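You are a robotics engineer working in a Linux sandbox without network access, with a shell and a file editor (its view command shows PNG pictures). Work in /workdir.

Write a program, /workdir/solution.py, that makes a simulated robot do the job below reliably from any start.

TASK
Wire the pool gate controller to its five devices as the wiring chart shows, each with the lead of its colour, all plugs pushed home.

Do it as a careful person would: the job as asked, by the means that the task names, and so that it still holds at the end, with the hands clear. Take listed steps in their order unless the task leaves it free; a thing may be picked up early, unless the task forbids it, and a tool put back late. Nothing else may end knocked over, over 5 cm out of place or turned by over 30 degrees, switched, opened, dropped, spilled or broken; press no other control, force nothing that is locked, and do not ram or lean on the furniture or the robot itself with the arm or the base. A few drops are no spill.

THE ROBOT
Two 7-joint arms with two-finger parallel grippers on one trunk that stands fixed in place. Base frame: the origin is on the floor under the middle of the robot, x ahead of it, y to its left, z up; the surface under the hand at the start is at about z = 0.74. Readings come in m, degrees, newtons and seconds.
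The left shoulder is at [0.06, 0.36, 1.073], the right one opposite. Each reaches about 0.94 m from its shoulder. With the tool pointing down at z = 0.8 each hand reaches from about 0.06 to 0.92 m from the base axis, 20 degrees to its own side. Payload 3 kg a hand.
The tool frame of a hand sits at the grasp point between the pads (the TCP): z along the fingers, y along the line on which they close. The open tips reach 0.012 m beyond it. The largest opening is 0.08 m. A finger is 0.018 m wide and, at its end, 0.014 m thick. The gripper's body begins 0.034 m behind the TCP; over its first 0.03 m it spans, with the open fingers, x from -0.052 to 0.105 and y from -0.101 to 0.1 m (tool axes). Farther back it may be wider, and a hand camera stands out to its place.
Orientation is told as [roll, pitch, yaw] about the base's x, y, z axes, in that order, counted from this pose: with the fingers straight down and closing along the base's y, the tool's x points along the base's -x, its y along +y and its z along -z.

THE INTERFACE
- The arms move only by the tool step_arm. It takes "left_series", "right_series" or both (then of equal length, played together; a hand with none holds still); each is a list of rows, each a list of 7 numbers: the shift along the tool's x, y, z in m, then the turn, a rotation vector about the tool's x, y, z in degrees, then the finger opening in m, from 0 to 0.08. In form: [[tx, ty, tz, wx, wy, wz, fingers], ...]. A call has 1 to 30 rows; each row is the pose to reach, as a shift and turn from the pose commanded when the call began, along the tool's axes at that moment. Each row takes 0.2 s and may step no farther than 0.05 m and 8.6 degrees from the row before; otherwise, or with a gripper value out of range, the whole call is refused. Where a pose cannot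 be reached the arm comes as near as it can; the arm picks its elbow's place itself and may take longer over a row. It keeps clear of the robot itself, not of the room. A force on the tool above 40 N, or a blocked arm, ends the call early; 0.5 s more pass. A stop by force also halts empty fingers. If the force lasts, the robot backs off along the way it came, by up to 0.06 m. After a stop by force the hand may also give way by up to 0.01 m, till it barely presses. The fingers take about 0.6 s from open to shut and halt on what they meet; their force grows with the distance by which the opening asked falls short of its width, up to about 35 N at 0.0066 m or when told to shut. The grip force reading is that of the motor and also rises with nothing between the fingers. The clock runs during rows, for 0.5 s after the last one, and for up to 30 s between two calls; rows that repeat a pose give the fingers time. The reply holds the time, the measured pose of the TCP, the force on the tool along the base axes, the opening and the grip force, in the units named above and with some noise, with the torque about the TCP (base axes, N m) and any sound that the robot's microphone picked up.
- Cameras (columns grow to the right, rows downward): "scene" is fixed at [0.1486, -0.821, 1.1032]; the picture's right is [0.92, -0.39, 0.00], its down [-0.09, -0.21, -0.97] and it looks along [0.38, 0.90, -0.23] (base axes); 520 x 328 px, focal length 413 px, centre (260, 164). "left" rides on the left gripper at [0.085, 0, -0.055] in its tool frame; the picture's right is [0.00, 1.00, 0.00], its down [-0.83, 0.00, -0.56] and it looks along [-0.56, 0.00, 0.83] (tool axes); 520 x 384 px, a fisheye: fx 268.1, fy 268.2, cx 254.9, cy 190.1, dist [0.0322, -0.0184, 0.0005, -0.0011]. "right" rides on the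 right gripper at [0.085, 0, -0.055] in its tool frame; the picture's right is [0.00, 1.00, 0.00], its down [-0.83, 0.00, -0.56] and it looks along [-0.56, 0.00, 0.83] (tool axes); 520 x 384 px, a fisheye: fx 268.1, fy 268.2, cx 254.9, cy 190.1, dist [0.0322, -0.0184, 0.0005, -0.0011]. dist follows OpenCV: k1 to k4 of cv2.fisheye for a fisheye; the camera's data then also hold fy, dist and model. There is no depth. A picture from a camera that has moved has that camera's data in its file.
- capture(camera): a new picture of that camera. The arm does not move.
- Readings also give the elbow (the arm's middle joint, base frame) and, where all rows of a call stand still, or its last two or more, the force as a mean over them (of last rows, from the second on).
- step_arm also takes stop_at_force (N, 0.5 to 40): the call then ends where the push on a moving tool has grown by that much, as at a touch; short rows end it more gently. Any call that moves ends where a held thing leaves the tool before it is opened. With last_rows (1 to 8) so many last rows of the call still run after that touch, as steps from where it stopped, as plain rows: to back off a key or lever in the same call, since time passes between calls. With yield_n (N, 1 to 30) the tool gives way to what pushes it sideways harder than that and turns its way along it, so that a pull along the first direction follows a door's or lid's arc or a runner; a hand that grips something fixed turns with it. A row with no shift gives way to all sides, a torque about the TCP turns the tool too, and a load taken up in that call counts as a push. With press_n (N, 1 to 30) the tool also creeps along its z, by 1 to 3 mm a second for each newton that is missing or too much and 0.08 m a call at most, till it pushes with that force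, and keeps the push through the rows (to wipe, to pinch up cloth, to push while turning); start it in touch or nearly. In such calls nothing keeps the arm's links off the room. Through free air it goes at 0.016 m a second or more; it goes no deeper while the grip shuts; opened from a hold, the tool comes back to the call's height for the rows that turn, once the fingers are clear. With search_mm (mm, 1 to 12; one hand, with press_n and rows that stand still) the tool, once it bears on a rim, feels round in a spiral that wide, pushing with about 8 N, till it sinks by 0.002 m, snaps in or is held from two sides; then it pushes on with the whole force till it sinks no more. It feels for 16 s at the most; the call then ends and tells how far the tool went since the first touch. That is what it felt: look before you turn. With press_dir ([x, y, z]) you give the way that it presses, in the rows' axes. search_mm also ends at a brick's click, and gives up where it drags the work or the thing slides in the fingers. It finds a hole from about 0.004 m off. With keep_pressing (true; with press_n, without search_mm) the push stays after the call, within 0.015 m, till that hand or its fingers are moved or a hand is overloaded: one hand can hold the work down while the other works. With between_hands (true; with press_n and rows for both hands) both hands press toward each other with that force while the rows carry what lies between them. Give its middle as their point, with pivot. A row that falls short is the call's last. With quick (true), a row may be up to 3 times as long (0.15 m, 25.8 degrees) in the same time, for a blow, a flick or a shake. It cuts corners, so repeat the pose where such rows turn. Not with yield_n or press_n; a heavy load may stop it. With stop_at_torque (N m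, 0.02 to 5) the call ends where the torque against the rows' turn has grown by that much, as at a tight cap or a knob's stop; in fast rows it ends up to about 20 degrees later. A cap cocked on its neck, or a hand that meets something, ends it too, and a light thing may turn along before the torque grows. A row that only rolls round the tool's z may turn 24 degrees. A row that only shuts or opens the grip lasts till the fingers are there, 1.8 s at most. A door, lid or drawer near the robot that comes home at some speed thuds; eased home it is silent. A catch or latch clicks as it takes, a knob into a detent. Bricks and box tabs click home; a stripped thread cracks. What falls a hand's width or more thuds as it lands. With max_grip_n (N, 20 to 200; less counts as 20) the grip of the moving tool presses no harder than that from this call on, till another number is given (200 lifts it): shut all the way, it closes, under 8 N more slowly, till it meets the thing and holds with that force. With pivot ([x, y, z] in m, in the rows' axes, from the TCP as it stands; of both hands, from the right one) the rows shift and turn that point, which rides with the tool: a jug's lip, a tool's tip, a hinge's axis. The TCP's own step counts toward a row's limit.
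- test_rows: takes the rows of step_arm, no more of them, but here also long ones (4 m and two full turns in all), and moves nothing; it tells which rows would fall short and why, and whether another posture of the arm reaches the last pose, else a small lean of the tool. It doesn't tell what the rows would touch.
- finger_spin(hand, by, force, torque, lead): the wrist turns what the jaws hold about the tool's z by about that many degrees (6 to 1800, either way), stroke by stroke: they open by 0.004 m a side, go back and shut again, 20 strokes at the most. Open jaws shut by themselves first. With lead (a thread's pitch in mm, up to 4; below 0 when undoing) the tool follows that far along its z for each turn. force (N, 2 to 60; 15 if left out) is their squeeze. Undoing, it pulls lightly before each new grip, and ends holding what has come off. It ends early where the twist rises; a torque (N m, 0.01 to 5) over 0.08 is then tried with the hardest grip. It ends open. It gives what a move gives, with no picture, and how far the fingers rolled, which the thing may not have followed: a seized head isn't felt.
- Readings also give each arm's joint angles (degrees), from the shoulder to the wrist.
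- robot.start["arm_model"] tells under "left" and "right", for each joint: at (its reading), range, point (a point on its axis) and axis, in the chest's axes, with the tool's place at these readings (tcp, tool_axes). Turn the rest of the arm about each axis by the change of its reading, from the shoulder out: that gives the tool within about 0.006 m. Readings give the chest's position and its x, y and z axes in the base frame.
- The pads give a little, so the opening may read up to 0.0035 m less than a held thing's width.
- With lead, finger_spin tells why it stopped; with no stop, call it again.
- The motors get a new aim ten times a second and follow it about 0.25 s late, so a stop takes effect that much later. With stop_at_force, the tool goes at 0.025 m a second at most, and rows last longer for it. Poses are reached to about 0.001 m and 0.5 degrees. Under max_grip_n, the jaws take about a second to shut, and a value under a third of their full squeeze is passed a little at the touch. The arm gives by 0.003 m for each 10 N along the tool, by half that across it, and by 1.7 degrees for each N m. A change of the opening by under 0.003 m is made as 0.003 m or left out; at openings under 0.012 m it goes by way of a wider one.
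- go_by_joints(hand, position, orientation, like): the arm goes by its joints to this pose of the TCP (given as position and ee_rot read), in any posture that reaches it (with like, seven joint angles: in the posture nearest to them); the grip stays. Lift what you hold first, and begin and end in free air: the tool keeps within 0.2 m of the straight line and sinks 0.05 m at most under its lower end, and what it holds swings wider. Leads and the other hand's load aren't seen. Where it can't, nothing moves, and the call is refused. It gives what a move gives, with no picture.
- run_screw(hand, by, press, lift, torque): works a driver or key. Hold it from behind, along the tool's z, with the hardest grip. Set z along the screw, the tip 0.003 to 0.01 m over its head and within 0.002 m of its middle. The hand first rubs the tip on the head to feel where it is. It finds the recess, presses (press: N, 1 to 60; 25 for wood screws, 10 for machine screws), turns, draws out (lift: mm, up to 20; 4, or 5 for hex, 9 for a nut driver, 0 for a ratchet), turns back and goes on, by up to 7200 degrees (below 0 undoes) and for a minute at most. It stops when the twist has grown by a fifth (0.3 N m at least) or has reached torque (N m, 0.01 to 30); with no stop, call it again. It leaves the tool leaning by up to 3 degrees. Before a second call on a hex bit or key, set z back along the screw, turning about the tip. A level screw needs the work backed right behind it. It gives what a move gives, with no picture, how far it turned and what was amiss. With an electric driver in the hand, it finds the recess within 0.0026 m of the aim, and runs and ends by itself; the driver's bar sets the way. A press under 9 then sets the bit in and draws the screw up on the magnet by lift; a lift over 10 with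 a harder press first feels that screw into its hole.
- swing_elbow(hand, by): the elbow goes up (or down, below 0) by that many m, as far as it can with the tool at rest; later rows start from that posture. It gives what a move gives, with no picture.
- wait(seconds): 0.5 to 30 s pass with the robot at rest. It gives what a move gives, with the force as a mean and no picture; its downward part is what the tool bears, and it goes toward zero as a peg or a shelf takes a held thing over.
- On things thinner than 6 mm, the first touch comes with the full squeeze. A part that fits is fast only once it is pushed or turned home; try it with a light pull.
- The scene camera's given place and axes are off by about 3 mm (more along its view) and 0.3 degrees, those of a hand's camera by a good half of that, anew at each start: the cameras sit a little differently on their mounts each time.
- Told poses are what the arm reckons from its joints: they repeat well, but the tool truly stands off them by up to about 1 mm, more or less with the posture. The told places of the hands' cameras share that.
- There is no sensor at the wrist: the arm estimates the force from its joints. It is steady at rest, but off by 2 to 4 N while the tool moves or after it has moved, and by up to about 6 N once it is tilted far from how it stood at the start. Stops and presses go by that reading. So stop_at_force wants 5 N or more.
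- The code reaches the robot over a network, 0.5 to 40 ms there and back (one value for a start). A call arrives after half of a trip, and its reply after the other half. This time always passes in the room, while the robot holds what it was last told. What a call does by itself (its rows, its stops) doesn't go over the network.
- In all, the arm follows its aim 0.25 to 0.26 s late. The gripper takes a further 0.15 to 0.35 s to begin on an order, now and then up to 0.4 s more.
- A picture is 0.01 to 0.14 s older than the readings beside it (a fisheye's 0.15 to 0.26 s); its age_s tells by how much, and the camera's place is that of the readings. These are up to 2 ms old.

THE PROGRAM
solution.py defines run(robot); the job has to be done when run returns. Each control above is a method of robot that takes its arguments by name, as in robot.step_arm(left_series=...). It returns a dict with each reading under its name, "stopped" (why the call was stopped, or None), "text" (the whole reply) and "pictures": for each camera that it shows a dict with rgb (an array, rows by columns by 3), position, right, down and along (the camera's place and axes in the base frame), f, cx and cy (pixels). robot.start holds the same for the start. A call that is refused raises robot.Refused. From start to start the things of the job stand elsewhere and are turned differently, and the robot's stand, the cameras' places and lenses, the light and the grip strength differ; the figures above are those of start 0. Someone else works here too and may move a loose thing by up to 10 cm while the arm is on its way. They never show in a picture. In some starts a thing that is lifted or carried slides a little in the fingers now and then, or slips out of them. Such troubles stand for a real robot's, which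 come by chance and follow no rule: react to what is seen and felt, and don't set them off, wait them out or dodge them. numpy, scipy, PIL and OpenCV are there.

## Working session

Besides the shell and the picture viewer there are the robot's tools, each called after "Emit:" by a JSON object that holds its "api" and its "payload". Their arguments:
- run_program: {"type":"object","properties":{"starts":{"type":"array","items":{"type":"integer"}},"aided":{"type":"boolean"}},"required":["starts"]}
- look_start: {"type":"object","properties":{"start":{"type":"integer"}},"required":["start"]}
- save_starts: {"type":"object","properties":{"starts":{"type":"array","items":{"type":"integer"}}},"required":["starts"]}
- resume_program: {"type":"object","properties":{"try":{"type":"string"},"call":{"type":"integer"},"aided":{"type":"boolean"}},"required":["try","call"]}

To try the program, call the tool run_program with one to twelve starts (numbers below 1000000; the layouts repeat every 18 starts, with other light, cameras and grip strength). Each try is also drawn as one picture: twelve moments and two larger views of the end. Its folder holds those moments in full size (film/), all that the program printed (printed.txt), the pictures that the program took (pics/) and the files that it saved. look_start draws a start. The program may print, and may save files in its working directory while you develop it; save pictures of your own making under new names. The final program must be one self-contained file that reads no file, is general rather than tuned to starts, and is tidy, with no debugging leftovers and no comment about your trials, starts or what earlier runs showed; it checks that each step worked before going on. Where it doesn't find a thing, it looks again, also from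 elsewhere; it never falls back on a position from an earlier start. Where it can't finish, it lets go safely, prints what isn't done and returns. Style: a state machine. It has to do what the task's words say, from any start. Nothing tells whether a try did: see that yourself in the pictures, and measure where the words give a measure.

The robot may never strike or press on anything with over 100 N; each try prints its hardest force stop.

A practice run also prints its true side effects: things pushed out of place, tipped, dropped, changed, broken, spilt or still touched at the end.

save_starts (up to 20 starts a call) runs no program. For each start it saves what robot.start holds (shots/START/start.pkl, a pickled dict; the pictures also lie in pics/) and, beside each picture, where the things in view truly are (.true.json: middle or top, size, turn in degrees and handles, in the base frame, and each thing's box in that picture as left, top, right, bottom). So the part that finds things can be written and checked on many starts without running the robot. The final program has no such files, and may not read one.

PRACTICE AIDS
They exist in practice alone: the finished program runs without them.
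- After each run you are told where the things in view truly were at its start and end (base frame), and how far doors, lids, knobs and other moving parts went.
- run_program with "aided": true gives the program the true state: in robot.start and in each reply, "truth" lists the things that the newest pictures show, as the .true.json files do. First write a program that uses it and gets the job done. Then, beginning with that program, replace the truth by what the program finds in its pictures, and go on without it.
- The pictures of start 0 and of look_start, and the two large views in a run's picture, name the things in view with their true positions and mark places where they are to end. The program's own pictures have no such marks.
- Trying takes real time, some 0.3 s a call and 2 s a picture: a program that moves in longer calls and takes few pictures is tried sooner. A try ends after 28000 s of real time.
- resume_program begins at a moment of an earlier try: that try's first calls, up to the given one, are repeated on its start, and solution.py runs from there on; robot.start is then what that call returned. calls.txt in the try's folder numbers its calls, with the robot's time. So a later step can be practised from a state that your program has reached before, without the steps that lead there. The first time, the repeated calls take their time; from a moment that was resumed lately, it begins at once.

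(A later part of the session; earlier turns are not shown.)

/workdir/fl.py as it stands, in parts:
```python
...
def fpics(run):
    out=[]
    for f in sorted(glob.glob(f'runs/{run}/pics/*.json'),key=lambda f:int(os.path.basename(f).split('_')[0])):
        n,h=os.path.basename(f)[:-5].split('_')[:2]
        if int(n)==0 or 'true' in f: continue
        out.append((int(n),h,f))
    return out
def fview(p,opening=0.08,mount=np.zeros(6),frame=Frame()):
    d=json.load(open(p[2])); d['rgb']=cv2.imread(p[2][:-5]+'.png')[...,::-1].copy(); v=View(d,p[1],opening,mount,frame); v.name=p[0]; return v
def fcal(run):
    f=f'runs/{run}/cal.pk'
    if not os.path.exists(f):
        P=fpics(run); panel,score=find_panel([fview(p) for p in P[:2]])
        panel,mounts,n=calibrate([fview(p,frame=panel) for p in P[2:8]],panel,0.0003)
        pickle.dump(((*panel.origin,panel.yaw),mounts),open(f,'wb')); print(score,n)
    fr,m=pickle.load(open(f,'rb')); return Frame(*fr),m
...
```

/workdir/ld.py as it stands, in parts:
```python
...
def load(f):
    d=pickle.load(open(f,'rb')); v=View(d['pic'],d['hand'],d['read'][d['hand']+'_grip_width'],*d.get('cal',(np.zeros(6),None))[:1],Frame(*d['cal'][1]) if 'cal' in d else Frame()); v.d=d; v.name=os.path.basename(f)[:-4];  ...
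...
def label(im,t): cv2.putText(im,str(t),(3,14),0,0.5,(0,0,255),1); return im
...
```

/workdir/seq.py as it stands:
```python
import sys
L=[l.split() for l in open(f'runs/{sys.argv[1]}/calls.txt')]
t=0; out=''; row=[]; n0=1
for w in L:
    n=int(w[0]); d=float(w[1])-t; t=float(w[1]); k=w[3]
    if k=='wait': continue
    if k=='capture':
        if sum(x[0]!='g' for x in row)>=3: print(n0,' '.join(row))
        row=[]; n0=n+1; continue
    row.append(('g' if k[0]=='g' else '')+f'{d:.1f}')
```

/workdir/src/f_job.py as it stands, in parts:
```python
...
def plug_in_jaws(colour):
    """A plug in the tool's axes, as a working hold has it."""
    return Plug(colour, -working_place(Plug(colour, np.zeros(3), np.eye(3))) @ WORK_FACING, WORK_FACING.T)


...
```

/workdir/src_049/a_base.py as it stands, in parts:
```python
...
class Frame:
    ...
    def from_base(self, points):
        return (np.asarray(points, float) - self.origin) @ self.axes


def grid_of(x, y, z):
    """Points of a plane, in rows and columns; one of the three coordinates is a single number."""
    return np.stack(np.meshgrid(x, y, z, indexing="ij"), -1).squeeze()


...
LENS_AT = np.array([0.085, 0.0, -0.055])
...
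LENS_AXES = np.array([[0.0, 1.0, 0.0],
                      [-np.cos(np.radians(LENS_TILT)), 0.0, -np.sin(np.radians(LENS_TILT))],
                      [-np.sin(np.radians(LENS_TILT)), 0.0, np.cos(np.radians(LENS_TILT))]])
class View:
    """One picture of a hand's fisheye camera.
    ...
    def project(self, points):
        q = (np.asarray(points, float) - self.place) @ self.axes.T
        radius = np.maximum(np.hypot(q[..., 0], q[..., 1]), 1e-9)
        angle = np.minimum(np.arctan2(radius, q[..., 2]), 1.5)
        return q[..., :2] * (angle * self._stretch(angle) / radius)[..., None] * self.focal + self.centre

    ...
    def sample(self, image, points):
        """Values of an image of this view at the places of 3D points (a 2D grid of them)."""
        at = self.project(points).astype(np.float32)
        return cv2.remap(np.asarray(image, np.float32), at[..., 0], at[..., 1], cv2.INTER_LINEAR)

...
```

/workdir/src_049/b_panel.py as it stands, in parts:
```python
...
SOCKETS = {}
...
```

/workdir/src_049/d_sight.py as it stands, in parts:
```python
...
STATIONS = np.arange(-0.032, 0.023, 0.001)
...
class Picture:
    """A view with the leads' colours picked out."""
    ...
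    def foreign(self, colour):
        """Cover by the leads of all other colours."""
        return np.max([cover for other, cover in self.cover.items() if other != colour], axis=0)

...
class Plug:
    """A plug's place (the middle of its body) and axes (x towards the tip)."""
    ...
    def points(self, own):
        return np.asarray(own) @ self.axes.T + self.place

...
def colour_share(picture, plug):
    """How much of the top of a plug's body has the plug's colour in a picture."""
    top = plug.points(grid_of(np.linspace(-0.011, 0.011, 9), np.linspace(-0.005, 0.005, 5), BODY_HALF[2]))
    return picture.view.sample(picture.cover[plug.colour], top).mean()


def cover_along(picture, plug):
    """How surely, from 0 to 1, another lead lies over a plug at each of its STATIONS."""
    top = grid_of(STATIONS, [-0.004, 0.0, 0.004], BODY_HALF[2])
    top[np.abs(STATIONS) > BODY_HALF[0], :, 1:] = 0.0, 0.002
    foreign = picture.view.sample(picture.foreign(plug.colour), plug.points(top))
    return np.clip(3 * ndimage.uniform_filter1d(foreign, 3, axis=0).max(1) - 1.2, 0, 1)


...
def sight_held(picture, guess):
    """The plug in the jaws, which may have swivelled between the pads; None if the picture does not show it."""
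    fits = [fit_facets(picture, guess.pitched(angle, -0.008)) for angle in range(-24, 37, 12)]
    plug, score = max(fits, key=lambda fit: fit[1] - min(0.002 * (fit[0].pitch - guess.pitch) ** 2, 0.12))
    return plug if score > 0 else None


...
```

View /workdir/v/b.png

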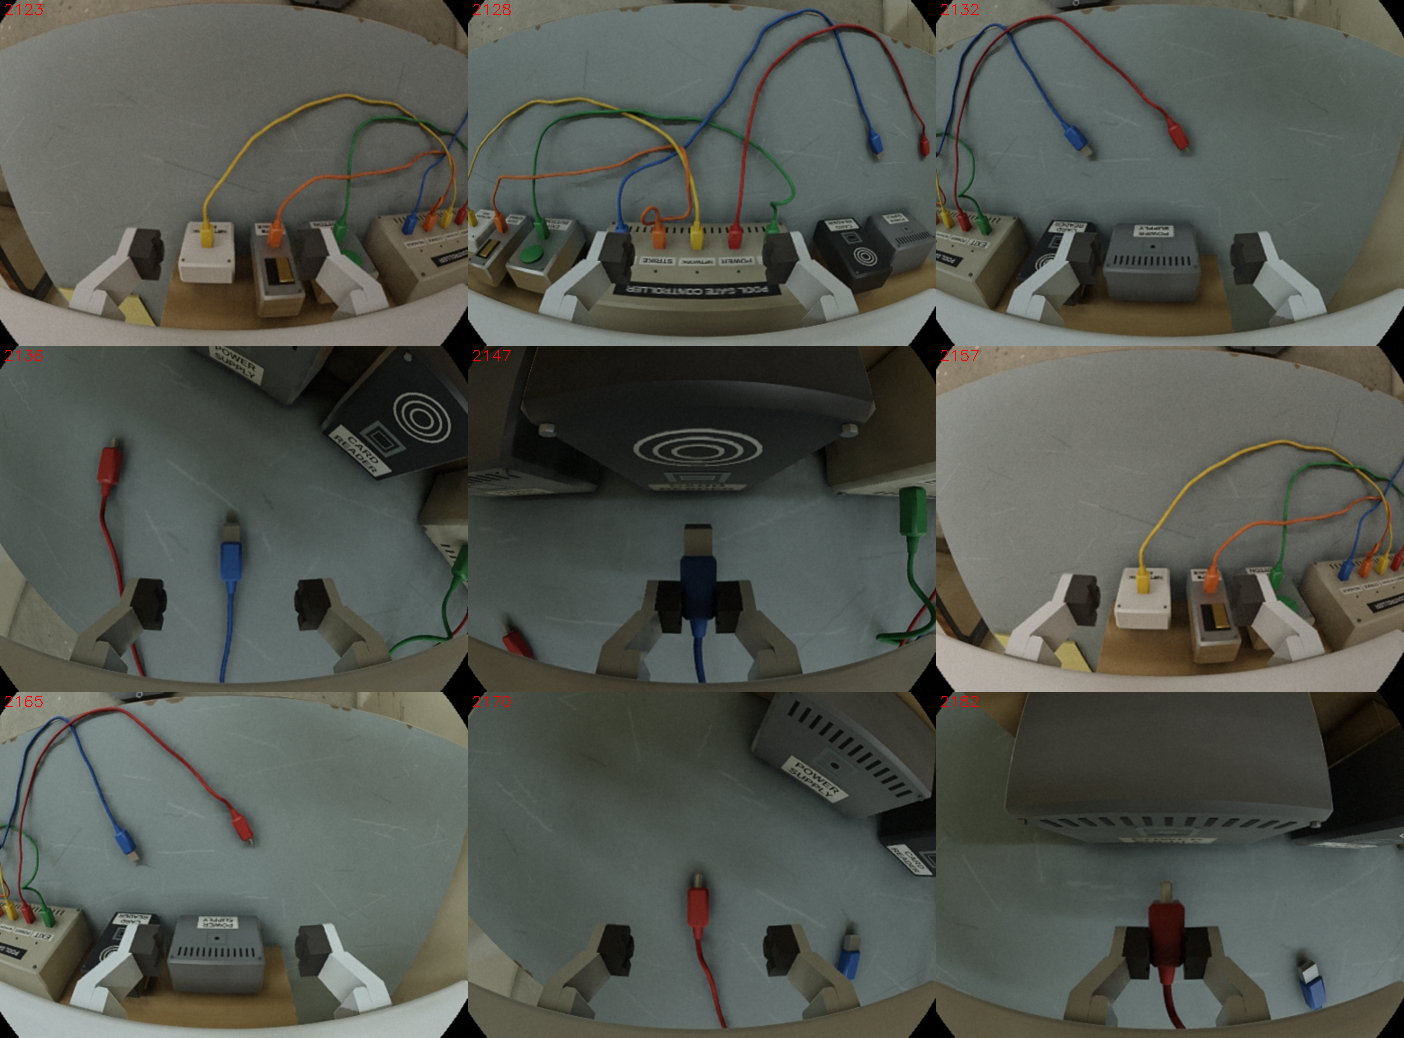

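View /workdir/v/a.png

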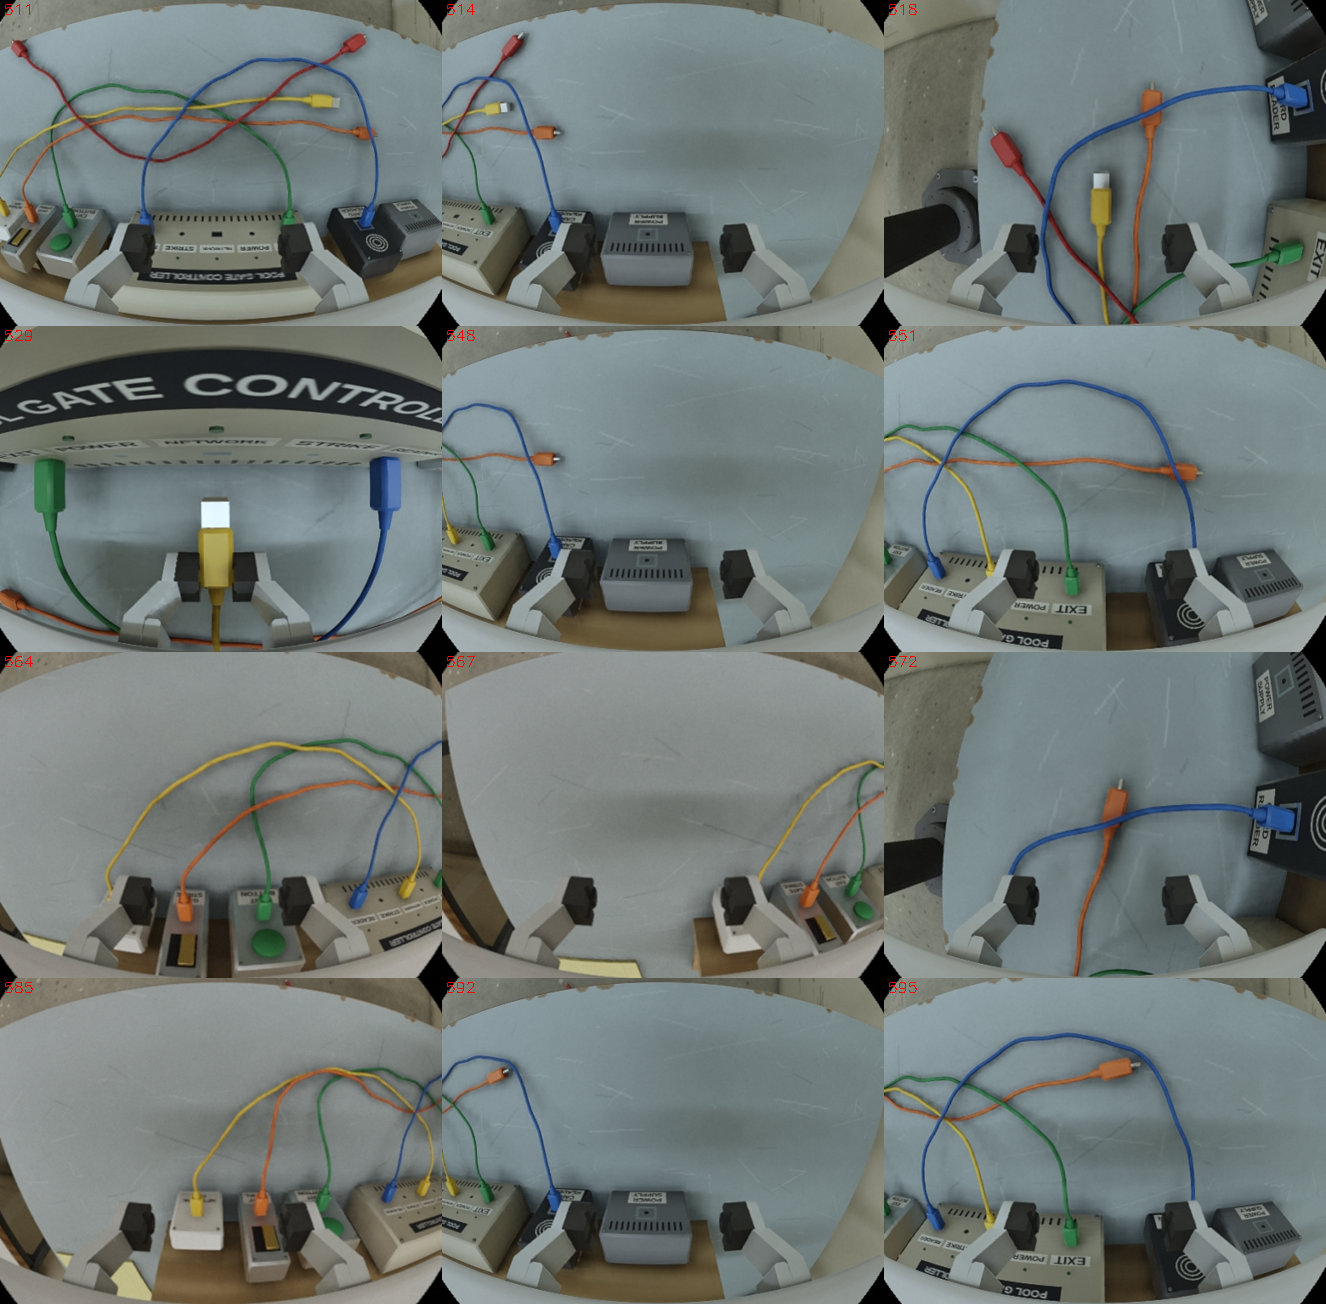

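```bash
cd /workdir && cat src/d_sight.py; cat ld.py
```

```text
# ------------------------------------------------------------ seeing leads

# Hue and usual saturation of each lead, with the table taken as neutral.
TINTS = {"red": (27.7, 1.15), "orange": (43.3, 0.95), "yellow": (71.5, 0.75),
         "green": (163.5, 0.55), "blue": (-112.5, 0.72)}
TABLE_EDGE = -0.27
BODY_HALF = np.array([0.0135, 0.0075, 0.0075])
BOOT_END = -0.023
CABLE_RADIUS = 0.0022
STATIONS = np.arange(-0.032, 0.023, 0.001)


def corners(low, high):
    return np.array(list(itertools.product(*zip(low, high))))


BODY_POINTS = np.vstack([corners(-half, half) for half in BODY_HALF - 0.002 * (1 - np.eye(3))])
BOOT_POINTS = np.vstack([corners([x, -r, -r], [x, r, r]) for x, r in ((-0.012, 0.0045), (BOOT_END - 0.004, 0.003))])


def tip_points(colour):
    width, height, length = TIPS[CHART[colour][2]]
    return corners([BODY_HALF[0], -width / 2, -height / 2], [BODY_HALF[0] + length, width / 2, height / 2])


class Picture:
    """A view with the leads' colours picked out."""

    def __init__(self, view):
        self.view, self.free = view, view.free()
        ground = view.on_level(None, 0.0)
        table = self.free & (ground[..., 0] < 0) & (ground[..., 0] > TABLE_EDGE) & (np.abs(ground[..., 1]) < 0.55)
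        white = np.median(view.rgb[table if table.sum() > 3000 else self.free], axis=0)
        red, green, blue = np.moveaxis((view.rgb / np.maximum(white, 1)).astype(np.float32), -1, 0)
        self.tint = np.dstack([red - green, (red + green) / 2 - blue])
        smooth = cv2.GaussianBlur(np.dstack([self.tint, (red + green + blue) / 3]), (0, 0), 0.6)
        hue = np.degrees(np.arctan2(smooth[..., 1], smooth[..., 0]))
        saturation = np.hypot(smooth[..., 0], smooth[..., 1]) / (smooth[..., 2] + 0.05)
        off = np.array([np.abs(wrap(hue - own)) for own, _ in TINTS.values()])
        self.cover = {colour: ((off.argmin(0) == k) & (off[k] < 25)) * np.clip(saturation / usual * 3 - 0.6, 0, 1)
                      for k, (colour, (_, usual)) in enumerate(TINTS.items())}

    def foreign(self, colour):
        """Cover by the leads of all other colours."""
        return np.max([cover for other, cover in self.cover.items() if other != colour], axis=0)

    def strength(self, colour):
        """How much of a colour each pixel holds; it mixes linearly at edges."""
        return self.tint @ heading(TINTS[colour][0])[:2].astype(np.float32)


def read_pixels(image, pixels):
    return ndimage.map_coordinates(image, np.moveaxis(pixels, -1, 0)[::-1], output=float, order=1)


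class Plug:
    """A plug's place (the middle of its body) and axes (x towards the tip)."""

    def __init__(self, colour, place, axes):
        self.colour, self.place, self.axes = colour, np.array(place, float), axes
        self.yaw, self.pitch = bearing(axes[:, 0]), np.degrees(np.arcsin(axes[2, 0]))
        self.cable, self.socket, self.covered, self.seen = None, None, None, True

    def points(self, own):
        return np.asarray(own) @ self.axes.T + self.place

    def changed(self, change):
        """The plug shifted (in mm) and turned, both in its own axes."""
        return Plug(self.colour, self.points(change[:3] / 1000), self.axes @ turn_by(change[3:]))

    def pitched(self, angle, about=0.0):
        """The plug with its tip raised by an angle, turned about a point that far ahead of its middle."""
        axes = self.axes @ turn("y", -angle)
        return Plug(self.colour, self.place + about * (self.axes - axes)[:, 0], axes)


def outline_edges(picture, plug, reach):
    """Where a picture shows the edge of a plug's body near its expected outline.

    Returns points of the body, their outward normals and the pixels found
    for them, and the number of points that were looked for.
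    """
    view = picture.view
    pixels = view.project(plug.points(BODY_POINTS))
    ring = cv2.convexHull(pixels.astype(np.float32), returnPoints=False)[:, 0]
    own, normals = [], []
    for a, b in zip(ring, np.roll(ring, -1)):
        edge = pixels[b] - pixels[a]
        count = int(np.linalg.norm(edge) / 1.5)
        own += [BODY_POINTS[a] + (BODY_POINTS[b] - BODY_POINTS[a]) * (k + 0.5) / count for k in range(count)]
        normals += [np.array([edge[1], -edge[0]]) / max(np.linalg.norm(edge), 1e-9)] * count
    own, normals = np.reshape(own, (-1, 3)), np.reshape(normals, (-1, 2))
    at = view.project(plug.points(own))
    wanted = read_pixels(picture.free, at) > 0.5
    for part in (BOOT_POINTS, tip_points(plug.colour)):
        shape = cv2.convexHull(view.project(plug.points(part)).astype(np.float32))
        wanted &= np.array([cv2.pointPolygonTest(shape, tuple(p), True) < -1 for p in at], bool)
    own, normals, at = own[wanted], normals[wanted], at[wanted]

    span = max(reach * view.focal[0] / np.linalg.norm(plug.place - view.place), 1.5) + 2
    steps = np.arange(-span, span + 0.01, 0.5)
    lines = at[:, None] + steps[:, None] * normals[:, None]
    level, cover = read_pixels(picture.strength(plug.colour), lines), read_pixels(picture.cover[plug.colour], lines)
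    each = np.arange(len(at))
    best = np.argmax((level[:, :-8] - level[:, 8:]) * (cover[:, :-8] > 0.5) * (cover[:, 8:] < 0.5)
                     + 0.5 * (level[:, 3:-5] - level[:, 5:-3]), axis=1)
    window = level[each[:, None], best[:, None] + np.arange(9)]
    fall = window[:, 0] - window[:, -1]
    inside = np.clip((window - window[:, -1:]) / np.maximum(fall, 1e-6)[:, None], 0, 1).sum(1)
    offset = steps[best] + 0.5 * (inside - 0.5)
    found = (cover[each, best] > 0.5) & (cover[each, best + 8] < 0.5) & (fall > 0.04)
    return own[found], normals[found], (at + offset[:, None] * normals)[found], len(at)


def fit_plug(pictures, guess, spread, reaches=(0.005, 0.002, 0.001)):
    """Fit a plug's outline to pictures, keeping within about `spread` of the guess.

    Returns the plug and the share of its outline that the pictures bear out.
    """
    def misses(change):
        plug = guess.changed(change * spread)
        return np.concatenate([((picture.view.project(plug.points(own)) - found) * normals).sum(1)
                               for picture, (own, normals, found, _) in zip(pictures, edges)])

    change = np.zeros(6)
    for reach in reaches:
        edges = [outline_edges(picture, guess.changed(change * spread), reach) for picture in pictures]
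        change = least_squares(lambda c: np.r_[misses(c) / 0.8, c], change, loss="soft_l1", f_scale=0.8, max_nfev=8).x
    return guess.changed(change * spread), (np.abs(misses(change)) < 1).sum() / max(sum(e[3] for e in edges), 20)


def colour_share(picture, plug):
    """How much of the top of a plug's body has the plug's colour in a picture."""
    top = plug.points(grid_of(np.linspace(-0.011, 0.011, 9), np.linspace(-0.005, 0.005, 5), BODY_HALF[2]))
    return picture.view.sample(picture.cover[plug.colour], top).mean()


def cover_along(picture, plug):
    """How surely, from 0 to 1, another lead lies over a plug at each of its STATIONS."""
    top = grid_of(STATIONS, [-0.004, 0.0, 0.004], BODY_HALF[2])
    top[np.abs(STATIONS) > BODY_HALF[0], :, 1:] = 0.0, 0.002
    foreign = picture.view.sample(picture.foreign(plug.colour), plug.points(top))
    return np.clip(3 * ndimage.uniform_filter1d(foreign, 3, axis=0).max(1) - 1.2, 0, 1)


class Plan:
    """The leads as seen from above, put together from several pictures."""

    PITCH = 0.002
    X, Y = np.arange(TABLE_EDGE, 0.06, PITCH), np.arange(-0.66, 0.66, PITCH)

    def __init__(self, pictures, seated):
        self.pictures, self.boxes = pictures, fixed_boxes(seated)
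        self.cables, self.bodies = self._layer(CABLE_RADIUS, 6), self._layer(BODY_HALF[2], 6)
        # With the pictures weighed more evenly, only cables that lie on the table show in full.
        self.grounded = {colour: layer ** 2 for colour, layer in self._layer(CABLE_RADIUS, 1).items()}

    def _layer(self, z, falloff):
        """Each colour's cover of the level at a height; a picture counts by a power of its nearness."""
        grid = grid_of(self.X, self.Y, z)
        open_table = np.min([box_distance(grid, *box) for box in self.boxes], axis=0) > 0.001
        sums, total = dict.fromkeys(TINTS, 0.0), 1e-9
        for picture in self.pictures:
            view = picture.view
            sight = grid - view.place
            weight = (view.sample(picture.free, grid) > 0.99) * open_table / np.linalg.norm(sight, axis=-1) ** falloff
            for box in self.boxes:
                behind = grid[..., 0] > box[0][0] - 0.01
                weight[behind] *= ray_box(view.place, sight[behind], *box) > 1
            total = total + weight
            for colour in TINTS:
                sums[colour] = sums[colour] + weight * view.sample(picture.cover[colour], grid)
        return {colour: (sums[colour] / total).astype(np.float32) for colour in TINTS}

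    def read(self, layer, points):
        cells = (np.asarray(points)[..., :2] - [self.X[0], self.Y[0]]) / self.PITCH
        return read_pixels(layer, cells[..., ::-1])

    def witnesses(self, place, count=2):
        """The nearest pictures that show a place."""
        showing = [picture for picture in self.pictures if read_pixels(
            picture.free, picture.view.project(place + corners(-BODY_HALF, BODY_HALF))).mean() > 0.7]
        return sorted(showing, key=lambda picture: np.linalg.norm(picture.view.place - place))[:count]

    def find_plugs(self, colour, count):
        """Patches of a colour that may be plugs lying on the table, each with its merit from 0 to 3."""
        left, grid, found = self.bodies[colour].copy(), grid_of(self.X, self.Y, BODY_HALF[2]), []
        for _ in range(count + 4):
            thick = cv2.GaussianBlur(left, (0, 0), 0.005 / self.PITCH)
            if thick.max() < 0.36 or sum(merit > 2.2 for merit, _ in found) >= count:
                break
            plug = self._lay_plug(colour, grid[np.unravel_index(np.argmax(thick), thick.shape)])
            pictures = self.witnesses(plug.place)
            if pictures:
                plug, support = fit_plug(pictures, plug, np.array([4, 4, 0.3, 0.5, 0.5, 8]))
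                found.append((thick.max() + support + colour_share(pictures[0], plug), plug))
            left[box_distance((grid - plug.place) @ plug.axes, [BOOT_END, 0, 0], BODY_HALF * [1, 0, 0]) < 0.015] = 0
        return found

    def find_exit(self, colour):
        """A stand-in for a plug, where its cable runs off the table or between the housings; else None."""
        grid = grid_of(self.X, self.Y, BODY_HALF[2])
        at_edge = 0.004 - np.abs(grid[..., 0] - TABLE_EDGE - 0.01)
        beyond = np.maximum(at_edge, grid[..., 0]) * (self.cables[colour] > 0.6)
        place = grid[np.unravel_index(np.argmax(beyond), beyond.shape)]
        if beyond.max() <= 0:
            return None
        way = self._follow(colour, place, range(0, 360, 30))
        yaw = bearing(place - way[min(2, len(way) - 1)])
        return Plug(colour, place - BOOT_END * heading(yaw), turn("z", yaw))

    def _lay_plug(self, colour, near):
        """The best way to lay a plug's shape over a thick patch of its colour."""
        body = grid_of(np.linspace(-0.011, 0.011, 7), [-0.005, 0.0, 0.005], 0.0).reshape(-1, 3)
        boot = grid_of(np.linspace(-0.03, -0.016, 5), 0.0, 0.0)
        beside = grid_of(np.linspace(-0.011, 0.011, 7), [-0.013, 0.013], 0.0).reshape(-1, 3)
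        ahead = grid_of([0.019, 0.023, 0.028], [-0.003, 0.003], 0.0).reshape(-1, 3)
        yaws = np.arange(-180, 180, 6)
        places = near + grid_of(np.arange(-4, 5) * 0.002, np.arange(-4, 5) * 0.002, 0.0).reshape(-1, 3)
        score = sum(weight * self.read(self.bodies[colour], places[:, None, None]
                                       + part @ turn("z", yaws[:, None]).swapaxes(1, 2)).mean(-1)
                    for weight, part in ((1.5, body), (0.6, boot), (-0.6, beside), (-0.6, ahead)))
        k, j = np.unravel_index(np.argmax(score), score.shape)
        return Plug(colour, places[k], turn("z", yaws[j]))

    def trace_cable(self, plug):
        """Points along a plug's cable: from its boot, or else from the nearest place at which much of it shows."""
        way = self._follow(plug.colour, plug.points([BOOT_END, 0, 0]), [plug.yaw + 180])
        grid = grid_of(self.X, self.Y, CABLE_RADIUS)
        distance = np.linalg.norm(grid - plug.place, axis=-1)
        for nearest, furthest in ((0.035, 0.12), (0.09, 0.16), (0.16, 0.3)):
            showing = (self.cables[plug.colour] > 0.35) & (distance > nearest) & (distance < furthest)
            if len(way) <= 15 and showing.any():
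                start = grid[showing][np.argmin(distance[showing])]
                yaws = bearing(start - plug.place) + np.arange(-60, 61, 20)
                way = max(way, self._follow(plug.colour, start, yaws), key=len)
        return way

    def _follow(self, colour, start, yaws, length=0.36, step=0.006):
        """Follow a cable over the table, setting out in one of some directions, until it is lost."""
        layer = cv2.GaussianBlur(self.cables[colour], (0, 0), 0.8) ** 0.7
        ways = [(0.0, yaw, [np.r_[start[:2], CABLE_RADIUS]]) for yaw in yaws]
        for _ in range(int(length / step)):
            options = [(score - (bend / 40) ** 2, yaw + bend, way + [way[-1] + step * heading(yaw + bend)])
                       for score, yaw, way in ways for bend in range(-30, 31, 10)]
            gains = self.read(layer, [way[-1] for _, _, way in options])
            ways = sorted(((s + g, yaw, way) for (s, yaw, way), g in zip(options, gains)), key=lambda w: -w[0])[:25]
        way = np.array(ways[0][2])
        lost = ndimage.maximum_filter1d(self.read(layer, way), 9, origin=-4) < 0.25
        return way[:max(np.argmax(lost), 1)] if lost.any() else way


def facet_edges(colour):
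    """Rows of points along those edges of a plug that show from above."""
    kind = CHART[colour][2]
    half, end = 500 * TIPS[kind][0], 1000 * (BODY_HALF[0] + TIPS[kind][2])
    along = [([x, side * y, z], [x + 10, side * y, z])
             for side in (1, -1) for y, z in ((5.25, 7.5), (7.5, 5.25)) for x in (-10.5, 0.5)]
    across = [(x, -4.5, 4.5, z) for x, z in ((-13.5, 5.25), (-11.25, 7.5), (11.25, 7.5))]
    if kind == "flat":
        across += [(13.5, -4.5, 4.5, 4.0), (end - 2, -3.5, 3.5, 4.0), (end, -3.5, 3.5, 2.5)]
    else:
        across += [(13.5, -4.5, 4.5, 5.25), (13.5, -5.25, -half - 1, -5.25), (13.5, half + 1, 5.25, -5.25),
                   (end - 0.7, -0.4 * half, 0.4 * half, 0.0)]
    edges = along + [([x, a, z], [x, b, z]) for x, a, b, z in across]
    return np.array([np.linspace(*ends, 7) for ends in edges]) / 1000


# How far a held plug may be from a guess, as in Plug.changed, and the changes to search in units of that.
HELD_SPREAD = np.array([4, 1, 2.5, 0.01, 6, 1])
HELD_CHANGES = np.array(list(itertools.product(
    np.linspace(-1.4, 1.4, 57), np.linspace(-1, 1, 21), np.linspace(-1, 1, 7), [0], [-0.4, 0, 0.4], [-1, 0, 1])))


def fit_facets(picture, guess):
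    """Fit a plug that is seen from close above by the edges of its facets.

    Returns the plug and a score for those edges, which is 0 if the picture shows no such plug.
    """
    view, edges = picture.view, facet_edges(guess.colour)
    steps, each = np.arange(-400, 401) / 10, np.arange(len(edges))
    image = cv2.GaussianBlur(view.rgb.astype(np.float32), (0, 0), 0.6) / max(view.rgb.mean(), 1)

    def middles(change):
        return view.project(guess.changed(change * HELD_SPREAD).points(edges)).mean(1)

    change = np.zeros(6)
    for shifts in (2.5 * HELD_CHANGES, 0.6 * HELD_CHANGES, np.zeros((1, 6))):
        pixels = view.project(guess.changed(change * HELD_SPREAD).points(edges))
        normals = (pixels[:, -1] - pixels[:, 0])[:, ::-1] * [1, -1]
        normals /= np.linalg.norm(normals, axis=1, keepdims=True)
        lines = (pixels[:, None] + steps[:, None, None] * normals[:, None, None]).astype(np.float32)
        profiles = np.array([cv2.remap(image, line, None, cv2.INTER_CUBIC).mean(1) for line in lines])
        strength = np.linalg.norm(np.roll(profiles, 5, 1) - np.roll(profiles, -5, 1), axis=-1)
        slopes = np.array([((middles(change + step) - middles(change)) * normals).sum(1) for step in np.eye(6)])
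        cells = np.clip(np.round((shifts @ slopes - steps[0]) * 10).astype(int), 20, len(steps) - 21)
        scores = np.sqrt(strength + 0.01)[each, cells].sum(1) - 0.02 * ((change + shifts) ** 2).sum(1)
        best = np.argmax(scores)
        near = np.argmax(strength[each[:, None], cells[best][:, None] + np.arange(-12, 13)], axis=1)
        peaks = cells[best] + near - 12
        weights = np.clip(strength[each, peaks] / 0.1, 0, 1) * (near % 24 > 0)
        found = pixels.mean(1) + steps[peaks, None] * normals
        change = least_squares(lambda c: np.r_[((middles(c) - found) * normals).sum(1) * weights / 0.25, c],
                               change + shifts[best], loss="soft_l1").x
    plug = guess.changed(change * HELD_SPREAD)
    return plug, scores[best] * (colour_share(picture, plug) > 0.4 and weights.mean() > 0.35)


def sight_held(picture, guess):
    """The plug in the jaws, which may have swivelled between the pads; None if the picture does not show it."""
    fits = [fit_facets(picture, guess.pitched(angle, -0.008)) for angle in range(-24, 37, 12)]
    plug, score = max(fits, key=lambda fit: fit[1] - min(0.002 * (fit[0].pitch - guess.pitch) ** 2, 0.12))
    return plug if score > 0 else None


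def tip_is_level(picture, plug):
    """Whether a flat tip shows its wide side to a camera above it."""
    width, height, length = TIPS["flat"]
    across = np.arange(-45, 46) * 0.0002

    def edge_strength(wide, high):
        face = plug.points(grid_of(BODY_HALF[0] + length * np.linspace(0.25, 0.8, 8), across, high / 2))
        slope = np.abs(np.gradient(picture.view.sample(picture.view.grey(), face).mean(0)))
        shifts = np.arange(-3, 4) * 0.0002
        return np.sqrt(np.interp(shifts - wide / 2, across, slope) * np.interp(shifts + wide / 2, across, slope)).max()

    return edge_strength(width, height) > 0.7 * edge_strength(height, width)
import pickle,glob,json,sys,time,os
from mont import mont
for _f in sorted(glob.glob('/workdir/src/*.py')): exec(compile(open(_f).read(),_f,'exec'))
def load(f):
    d=pickle.load(open(f,'rb')); v=View(d['pic'],d['hand'],d['read'][d['hand']+'_grip_width'],*d.get('cal',(np.zeros(6),None))[:1],Frame(*d['cal'][1]) if 'cal' in d else Frame()); v.d=d; v.name=os.path.basename(f)[:-4]; return v
def views(run): return [load(f) for f in sorted(glob.glob(run+'/[0-9]*.pkl'))]
SURV=['runs/013_start0']+sorted(glob.glob('runs/014_*'),key=lambda s:int(s.split('start')[1]))
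def bgr(im): return np.clip(im,0,255).astype(np.uint8)[...,::-1].copy() if im.ndim==3 else cv2.cvtColor(np.clip(im,0,255).astype(np.uint8),cv2.COLOR_GRAY2BGR)
def label(im,t): cv2.putText(im,str(t),(3,14),0,0.5,(0,0,255),1); return im
COL=dict(green=(0,160,0),red=(0,0,255),yellow=(0,220,230),orange=(0,130,255),blue=(255,60,0))
def draw_plan(pl,plugs,sc=1.5,extra=()):
    im=np.full(pl.cables['red'].shape+(3,),255.); im[pl.X>0]=200
    for c in TINTS: a=pl.cables[c][...,None]; im=im*(1-a)+a*np.array(COL[c])
    im=cv2.resize(im[::-1,::-1].astype(np.uint8),None,fx=sc,fy=sc,interpolation=cv2.INTER_CUBIC)
    px=lambda p:(np.c_[(pl.Y[-1]-p[:,1])/pl.PITCH+.5,(pl.X[-1]-p[:,0])/pl.PITCH+.5]*sc-.5).round().astype(np.int32)
    for p in plugs:
        cv2.polylines(im,[px(p.points(np.array([[.013,.0075,0],[.026,0,0],[.013,-.0075,0],[-.013,-.0075,0],[-.013,.0075,0]])))],True,(0,0,0),1)
        if p.cable is not None: cv2.polylines(im,[px(p.cable)],False,(0,0,0),1)
    for e in extra: cv2.polylines(im,[px(np.array(e))],False,(255,0,255),1)
    return im
def truth_plugs(V,P):
    T={}
    for v in V:
        for t in v.d.get('truth') or []:
            if 'plug' in t['name']:
                c=t['name'].split()[0]; u=heading(t['yaw']+90); L=TIPS[CHART[c][2]][2]
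                T[c,tuple(t['centre'])]=(c,P.from_base(np.array(t['centre'])+(0.012-L)/2*u),wrap(t['yaw']+90),t['tilt'])
    return list(T.values())
def seated_at(run,call):
    seated={}
    for l in open(f'runs/{run}/story.txt'):
        w=l.split()
        if not w or not w[0].isdigit() or int(w[0])>call: continue
        if w[1]=='gap':
            name=' '.join(w[2:-1]); g=w[-1]
            if g=='None' or float(g)>2.2: seated.pop(name,None)
            else: seated[name]=float(g)/1000
    return seated
def pkls(run): return sorted(glob.glob(f'runs/{run}/[0-9]*.pkl'),key=lambda f:int(os.path.basename(f)[:-4]))
def survey_at(run,call,n=None):
    "pictures of the survey that ended at a call"
    fs=[f for f in pkls(run) if int(os.path.basename(f)[:-4])<=call]; V=[]
    for f in fs[::-1]:
        v=load(f)
        if abs(v.place[0]+0.2)>0.01 or v.place[2]<0.2 or len(V)>=(n or 9): break
        V.append(v)
    return V[::-1]
def choices(run):
    return [(int(l.split()[0]),l.split(None,1)[1].strip()) for l in open(f'runs/{run}/story.txt') if len(l.split())>1 and l.split()[1].startswith('#')]
```

```bash
cd /workdir && cat > aims.py <<'EOF'
from fl import *
def tool_of(v,fr):
    facing=fr.axes.T@(LENS_AXES.T@v.told_axes).T
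    return fr.from_base(v.told_place)-facing@LENS_AT,facing
def aim_views(run):
    fr,m=fcal(run); P=fpics(run); L=[l.split() for l in open(f'runs/{run}/calls.txt')]
    out=[]
    for c,p in zip([int(w[0]) for w in L if w[3]=='capture'],P):
        d=json.load(open(p[2])); pos=fr.from_base(d['position'])
        if not(0.1<pos[2]<0.17 and -0.05<pos[0]<0.02): continue
        v=fview(p,0.0143,m[p[1]],fr); t,f=tool_of(v,fr)
        name=min(SOCKETS,key=lambda n:abs(SOCKETS[n][0]-t[1]))
        if abs(t[2]-0.059)>0.012 or abs(SOCKETS[name][0]-t[1])>0.008 or abs(t[0]+0.054)>0.012 or abs(f[1,2])>0.15: continue
        h=plug_in_jaws(SOCKETS[name][1]); v.call=c
        out.append((v,name,Plug(h.colour,t+f@h.place,f@h.axes)))
    return out
if __name__=='__main__':
    import multiprocessing as mp
    def job(a):
        v,name,g=a; pic=Picture(v); p=sight_held(pic,g)
        q=p or g
        return f"{v.call} {name[:8]} mean{v.rgb.mean():.0f} {'NONE' if p is None else np.r_[(p.place-g.place)*1000,p.pitch-g.pitch].round(1)} share{colour_share(pic,q):.2f} cov{cover_along(pic,q)[STATIONS>0.004].mean():.2f}"
    A=aim_views(sys.argv[1])[:int(sys.argv[2])]
    with mp.Pool(4) as p: print('\n'.join(p.map(job,A)))
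EOF
nproc; time python3 aims.py 049_start112 26
```

```text
2
0.7970673595351064 27
204 network  mean77 [ 0.3 -0.4  1.8 -2.3] share0.92 cov0.00
241 NETWORK mean76 [-0.4 -0.  -3.9 -1.3] share1.00 cov0.00
276 card rea mean69 [ 0.7 -0.2  1.9 -4.8] share1.00 cov0.34
309 card rea mean58 [ 0.7 -0.2  1.5 -4.7] share1.00 cov0.40
342 gate str mean69 [ 1.3 -0.2 -3.5  4.4] share0.92 cov0.10
375 exit but mean74 [-0.6 -0.3 -0.2 -1.3] share0.50 cov0.02
411 EXIT mean76 [  2.1  -0.2  -3.8 -17.6] share0.79 cov0.05
423 EXIT mean70 [-10.3  -0.5   1.6  -3.1] share0.63 cov0.00
493 gate str mean68 [ 1.2 -0.3 -0.6 -7. ] share0.92 cov0.00
529 card rea mean59 [ 0.7 -0.2  2.  -2.2] share1.00 cov0.35
562 EXIT mean80 [  1.6  -0.1  -5.2 -17.8] share0.71 cov0.04
569 EXIT mean75 [-0.3 -0.5  2.8 20.9] share0.95 cov0.00
622 card rea mean68 [ 0.3 -0.3  1.1 -4.2] share0.99 cov0.29
655 EXIT mean78 [ 0.3 -0.1 -0.7 -0.7] share0.87 cov0.04
691 card rea mean59 [ 0.7 -0.3  1.5 -6. ] share0.99 cov0.35
724 card rea mean61 [-0.4 -0.3  1.5 -2.4] share1.00 cov0.39
757 READER mean71 [ 1.1 -0.2 -2.1 -5.6] share0.88 cov0.09
792 card rea mean61 [ 0.7 -0.2  1.8 -4.8] share1.00 cov0.36
850 STRIKE mean73 [ 1.7 -0.3 -4.7 -2.2] share1.00 cov0.23
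884 STRIKE mean67 [-0.7 -0.3  2.4  6.7] share0.95 cov0.12
940 STRIKE mean66 [-0.9 -0.3  0.2  4.6] share0.95 cov0.12
1021 STRIKE mean64 [-0.9 -0.2  0.6  5.4] share0.97 cov0.09
1058 power su mean70 [ 0.1 -0.1 -1.2 -0.8] share1.00 cov0.43
1094 power su mean67 [ 1.5 -0.2  0.5 -8.1] share1.00 cov0.25
1129 power su mean67 [ 1.  -0.2  1.7 -8. ] share1.00 cov0.13
1163 power su mean70 [ 1.  -0.2  0.5 -8.2] share1.00 cov0.16
real	0m17.757s
user	0m30.007s
sys	0m0.799s
```

```bash
cd /workdir && python3 aims.py 049_start111 60; python3 seq.py 049_start111 | cut -c1-70 | awk 'NR>14' | head -75
```

```text
0.7380654726552511 27
246 exit but mean69 [  3.1  -0.8   0.2 -18.6] share0.81 cov0.28
299 exit but mean64 [  2.5  -0.7   0.4 -18.7] share0.75 cov0.11
352 exit but mean68 [  3.3  -0.8   0.5 -17.6] share0.80 cov0.24
406 card rea mean60 [  1.7  -0.1  -2.5 -23.4] share0.89 cov0.00
442 gate str mean76 [ 0.2 -1.  -0.4 -1.8] share1.00 cov0.07
478 STRIKE mean76 [0.1 0.  2.5 0.8] share1.00 cov0.13
512 STRIKE mean71 [ 0.5 -0.8  3.1 -8.4] share1.00 cov0.13
568 exit but mean70 [  4.5  -1.1  -4.5 -17.5] share0.83 cov0.00
636 EXIT mean72 [ 1.1  0.   0.6 -7.7] share0.89 cov0.16
670 network  mean77 [ 0.5 -0.9 -1.1 -0.8] share1.00 cov0.00
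738 network  mean81 [ 0.1 -1.   2.  -2.7] share1.00 cov0.00
817 POWER mean68 [ 2.9 -1.   0.1 -7.8] share0.90 cov0.33
851 READER mean73 [-9.3  0.5  3.7 14.3] share0.52 cov0.00
895 NETWORK mean75 [ 2.5 -0.1 -2.1 -3.5] share1.00 cov0.00
938 EXIT mean70 [  3.6  -0.    0.5 -17.6] share0.89 cov0.25
970 EXIT mean68 [  2.9  -0.1  -1.2 -17.1] share0.87 cov0.00
1159 READER mean74 [ 0.4 -0.9 -1.8 -4.7] share1.00 cov0.00
1177 READER mean62 [ 1.5 -0.9 -2.2 -0.9] share0.98 cov0.09
1214 network  mean75 [ 1.6 -1.   1.2 -3.5] share0.98 cov0.00
1469 READER mean65 [ 9.4 -0.6 -0.1  0.1] share1.00 cov0.10
1503 EXIT mean72 [ 0.8  0.1  3.4 -0.3] share0.87 cov0.02
1563 power su mean63 [1.  0.  2.5 2.2] share1.00 cov0.35
1709 STRIKE mean64 [-0.  -0.9 -2.6  0.7] share0.99 cov0.20
1786 STRIKE mean80 [ 8.8 -0.2  6.6 -4.2] share1.00 cov0.12
1819 power su mean68 [-0.4 -0.  -1.5  2.7] share1.00 cov0.44
1852 power su mean63 [ 0.6 -0.1  1.5 -0.8] share1.00 cov0.27
1887 STRIKE mean68 [-0.3 -0.  -4.4 -4.1] share0.97 cov0.22
1927 power su mean65 [ 0.8  0.1  2.6 -0.4] share1.00 cov0.36
1961 POWER mean76 [ 2.8 -0.1 -5.5  1.4] share1.00 cov0.07
1994 power su mean70 [ 1.5 -0.   1.8 -1.2] share1.00 cov0.24
2028 POWER mean71 [1.6 0.1 2.8 2.1] share0.99 cov0.04
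2062 power su mean73 [ 0.6 -0.2 -2.4 -1.4] share1.00 cov0.37
2118 power su mean66 [-0.9 -0.  -3.1  0.5] share1.00 cov0.33
2174 power su mean67 [-0.5 -0.  -3.3 -0.5] share1.00 cov0.40
2230 power su mean72 [-0.2 -0.1 -4.6  0. ] share0.99 cov0.44
2286 power su mean63 [ 0.   0.  -2.5  0.2] share1.00 cov0.38
2349 READER mean75 [  2.2  -0.8  -5.2 -12.2] share0.91 cov0.02
2369 READER mean64 [  0.8  -0.8  -6.2 -24.6] share0.94 cov0.08
2405 power su mean69 [-0.8 -0.2 -1.8  0.5] share1.00 cov0.21
407 2.1 2.4 7.0 2.0 1.7 2.0 1.6 1.4
432 3.3 1.8 1.5 1.5 3.6 0.8 3.9 1.2 3.4
443 1.6 2.4 2.0 1.7 2.2 2.3 1.3
468 3.5 1.7 1.6 1.4 3.7 0.8 4.0 7.1 3.6
479 2.0 2.0 g1.4 0.7 3.6 1.9 1.4 1.1 g1.3
501 3.4 1.7 1.6 0.9 2.4 3.6 0.7 5.4 0.7 3.5
513 2.0 2.0 1.1 2.3 2.0 1.3 1.2 g1.5
537 3.3 1.8 1.5 1.3 1.0 g0.8
558 3.3 1.8 2.5 1.0 3.5 0.7 4.1 0.8 3.2
569 1.9 2.3 14.1 1.9 2.0 1.9 2.0 1.9 2.0 1.4 1.2
598 1.2 1.9 1.4 1.9 2.0 1.9 1.8 2.2 1.5 1.3
626 3.4 1.8 1.7 1.0 3.7 0.7 5.7 0.8 3.3
637 1.8 2.0 0.9 4.0 1.9 1.4 1.1 g0.8
660 3.4 1.7 1.6 1.4 3.6 0.7 4.0 15.6 3.3
671 1.9 2.3 2.0 1.7 2.2 1.6 1.2
697 1.4 1.9 1.4 1.9 2.0 1.9 1.9 2.0 2.0 1.7 1.2
727 1.4 2.0 1.3 2.0 1.9 2.0 1.9 2.0 1.7 1.2
739 1.9 2.4 1.9 1.7 2.2 1.6 1.2
786 3.3 1.8 1.5 1.2 0.9 g0.8
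807 3.3 1.7 1.6 1.5 3.6 0.8 3.8 17.2 4.2
818 1.9 2.0 0.9 1.1 2.0 1.3 1.2 g0.7
841 3.0 1.8 1.7 1.5 3.5 0.8 4.8 1.2 3.2
852 2.7 2.4 16.7 2.3 0.9
859 1.7 2.3 16.8 1.5 1.5 2.0 0.9 2.9 2.0 1.7 1.2 g0.8
885 3.2 1.7 1.8 1.4 3.5 0.8 5.3 2.1 3.3
896 1.8 2.4 1.9 1.7 2.2 1.6 1.2
928 3.5 1.8 1.7 1.5 3.6 0.8 4.1 0.8 3.3
939 1.8 1.9 0.9 3.0 2.0 1.3 1.2 g0.7
960 3.4 1.8 1.7 1.0 3.7 0.7 3.3 0.8 3.3
971 1.9 2.4 10.2 2.0 1.9 2.0 1.9 2.0 2.0 1.3 1.3
1006 3.6 1.8 2.0 1.0 1.9 g1.1 0.8 4.5 2.0 1.3 1.2 2.8
1051 1.5 1.9 1.4 1.9 2.0 1.9 2.0 1.9 2.2 1.6 1.2
1102 6.3 1.7 1.6 0.9 2.0 0.7 5.4 1.5 1.1 2.0 2.0 1.1 g0.8
1149 5.4 1.7 1.7 1.5 3.5 0.8 5.1 3.3 3.4
1160 3.7 1.7 5.4 g2.1 1.3 1.6 1.7 1.4 3.1 1.3 1.4 1.3 g2.1 5.4 1.7 3.4
1178 1.9 2.3 7.0 2.0 1.7 2.0 1.7 1.3
1203 1.4 2.0 1.3 2.0 1.9 2.0 1.9 1.9 1.6 1.1
1215 1.9 2.3 2.0 1.7 2.0 1.6 1.2
1268 1.4 1.9 1.5 2.0 1.9 2.0 1.9 2.0 2.0 1.6 1.3
1297 3.6 1.8 1.9 1.5 1.9 1.0 4.5 2.0 1.1 1.2 g1.5
1322 3.4 2.0 1.2 0.9 g1.5
1341 3.9 2.5 2.2 1.5 1.9 g1.0 1.2 2.0 1.2 0.9 1.5 0.8 1.7 1.2 0.9 1.7 
1406 1.4 1.9 1.4 1.9 2.0 1.9 2.0 1.9 2.2 1.6 1.2
1434 3.7 1.7 2.5 1.4 2.0 1.8 3.4 1.9 1.4 1.1 g1.5
1459 4.2 1.7 2.0 1.4 3.5 0.8 3.7 1.4 3.3
1470 2.0 1.9 g1.1 0.7 3.7 1.9 1.2 1.1 g0.9
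1493 4.0 1.8 1.7 1.5 3.7 0.7 3.4 0.7 3.3
1504 2.0 2.4 1.9 1.8 2.4 1.5 1.3
1528 3.7 1.8 1.5 1.4 0.9 g0.8
1551 4.0 1.8 1.5 1.5 3.6 0.8 7.1 12.3 12.4 12.3 3.4
1564 2.1 1.9 1.0 2.9 2.0 1.3 1.2 g1.0
1585 3.5 1.7 1.6 1.6 0.9 g0.8
1604 4.1 1.7 1.8 1.5 1.9 1.0 2.9 2.0 1.3 1.2 g0.7
1630 3.3 1.8 1.7 1.2 0.9 g0.8
1651 3.5 1.8 1.5 1.2 0.9 g0.8
1672 3.9 1.7 1.6 1.4 2.0 0.9 5.0 2.0 1.7 1.2 g0.8
1698 3.3 1.8 1.7 1.0 2.3 3.5 0.7 1.7 0.8 3.4
1710 2.0 1.9 1.2 4.3 2.0 1.3 1.2 g0.7
1733 3.7 1.7 1.6 1.9 0.9 1.2 1.9 1.2 1.1 g1.7
1756 3.4 1.7 1.6 1.3 1.0 g0.7
1776 3.5 1.8 1.7 1.0 3.5 0.8 3.7 0.8 3.4
1787 2.0 1.9 g1.1 0.8 4.4 2.0 1.1 1.2 g1.2
1809 3.5 1.7 1.8 0.9 3.5 0.8 3.6 0.7 3.4
1820 2.0 2.0 1.0 1.7 2.0 1.3 1.1 g1.6
1842 3.5 1.7 1.6 0.9 3.7 0.7 2.6 0.8 3.4
1853 2.1 1.9 1.0 2.3 2.0 1.1 1.2 g0.7
1877 3.6 1.8 1.7 1.0 3.5 0.7 4.0 0.8 3.3
1888 1.9 2.3 2.0 1.7 2.0 1.7 2.2 g2.1 g2.0 g1.9 g2.2 1.1
1917 3.2 1.8 1.7 1.5 3.6 0.8 2.7 0.8 3.4
1928 2.1 1.9 0.9 1.9 2.0 1.1 1.2 g0.7
1951 3.3 1.7 1.8 0.9 3.5 0.8 3.9 2.0 3.4
1962 2.0 1.9 1.6 3.6 1.9 1.3 1.2 g0.8
1984 3.4 1.7 1.6 0.9 3.7 0.7 4.0 2.3 3.5
1995 2.0 1.9 1.0 2.5 2.0 1.1 1.2 g0.7
2018 3.2 1.8 1.7 1.0 3.7 0.7 3.8 0.7 3.5
```

```bash
cd /workdir && cat > aims2.py <<'EOF'
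from aims import *
import multiprocessing as mp
def job(run):
    out=[]
    try: A=aim_views(run)
    except Exception as e: return out
    for v,name,g in A[:22]:
        pic=Picture(v); cov=cover_along(pic,g)[STATIONS>0.004].mean()
        wide=v.sample(pic.foreign(g.colour),g.points(grid_of(np.arange(0.004,0.03,0.001),[-0.003,0,0.003],0.004))).mean()
        if cov<0.04 and wide<0.12: out.append((run,v.call,name,None)); continue
        p=sight_held(pic,g)
        if p is None: out.append((run,v.call,name,'none')); continue
        out.append((run,v.call,name,(cover_along(pic,p)[STATIONS>0.004].mean(),v,p)))
    return out
if __name__=='__main__':
    runs=[os.path.basename(r) for r in sorted(glob.glob('runs/049_*')+glob.glob('runs/039_*')+glob.glob('runs/037_*'))]
    with mp.Pool(2) as p: R=sum(p.map(job,runs,1),[])
    S=[r for r in R if isinstance(r[3],tuple)]
    print(len(R),len(S),[r[:3] for r in R if r[3]=='none'])
    import collections; print(collections.Counter(r[0] for r in S if r[3][0]>0.1))
    pickle.dump([(r[0],r[1],r[2],r[3][0],r[3][1].__dict__,(r[3][2].colour,r[3][2].place,r[3][2].axes)) for r in S],open('aimset.pk','wb'))
EOF
time python3 aims2.py | tail -2
```

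```text
444 35 [('037_start85', 603, 'POWER')]
Counter({'049_start112': 9, '049_start111': 6, '037_start84': 5, '039_start97': 1})
real	1m13.408s
user	2m15.417s
sys	0m1.925s
```

```bash
cd /workdir && cat > aims3.py <<'EOF'
from aims import *
def mkview(d):
    v=View.__new__(View); v.__dict__.update(d); return v
S=[(r,c,n,cov,mkview(d),Plug(*p)) for r,c,n,cov,d,p in pickle.load(open('aimset.pk','rb'))]
if __name__=='__main__':
    ims=[]
    for r,c,n,cov,v,p in sorted(S,key=lambda s:-s[3])[:32]:
        u=v.project(p.place+p.axes[:,0]*0.008).astype(int); x,y=u
        im=cv2.resize(np.clip(v.rgb[max(y-50,0):y+50,x-50:x+50,::-1]*(130/v.rgb.mean()),0,255).astype(np.uint8),(170,170),interpolation=cv2.INTER_CUBIC)
        ims.append(label(im,f'{r[9:]}:{c} {cov:.2f}'))
    cv2.imwrite('v/a.png',np.vstack([np.hstack(ims[i:i+8]) for i in range(0,32,8)]))
EOF
python3 aims3.py
```

```text
(no output)
```

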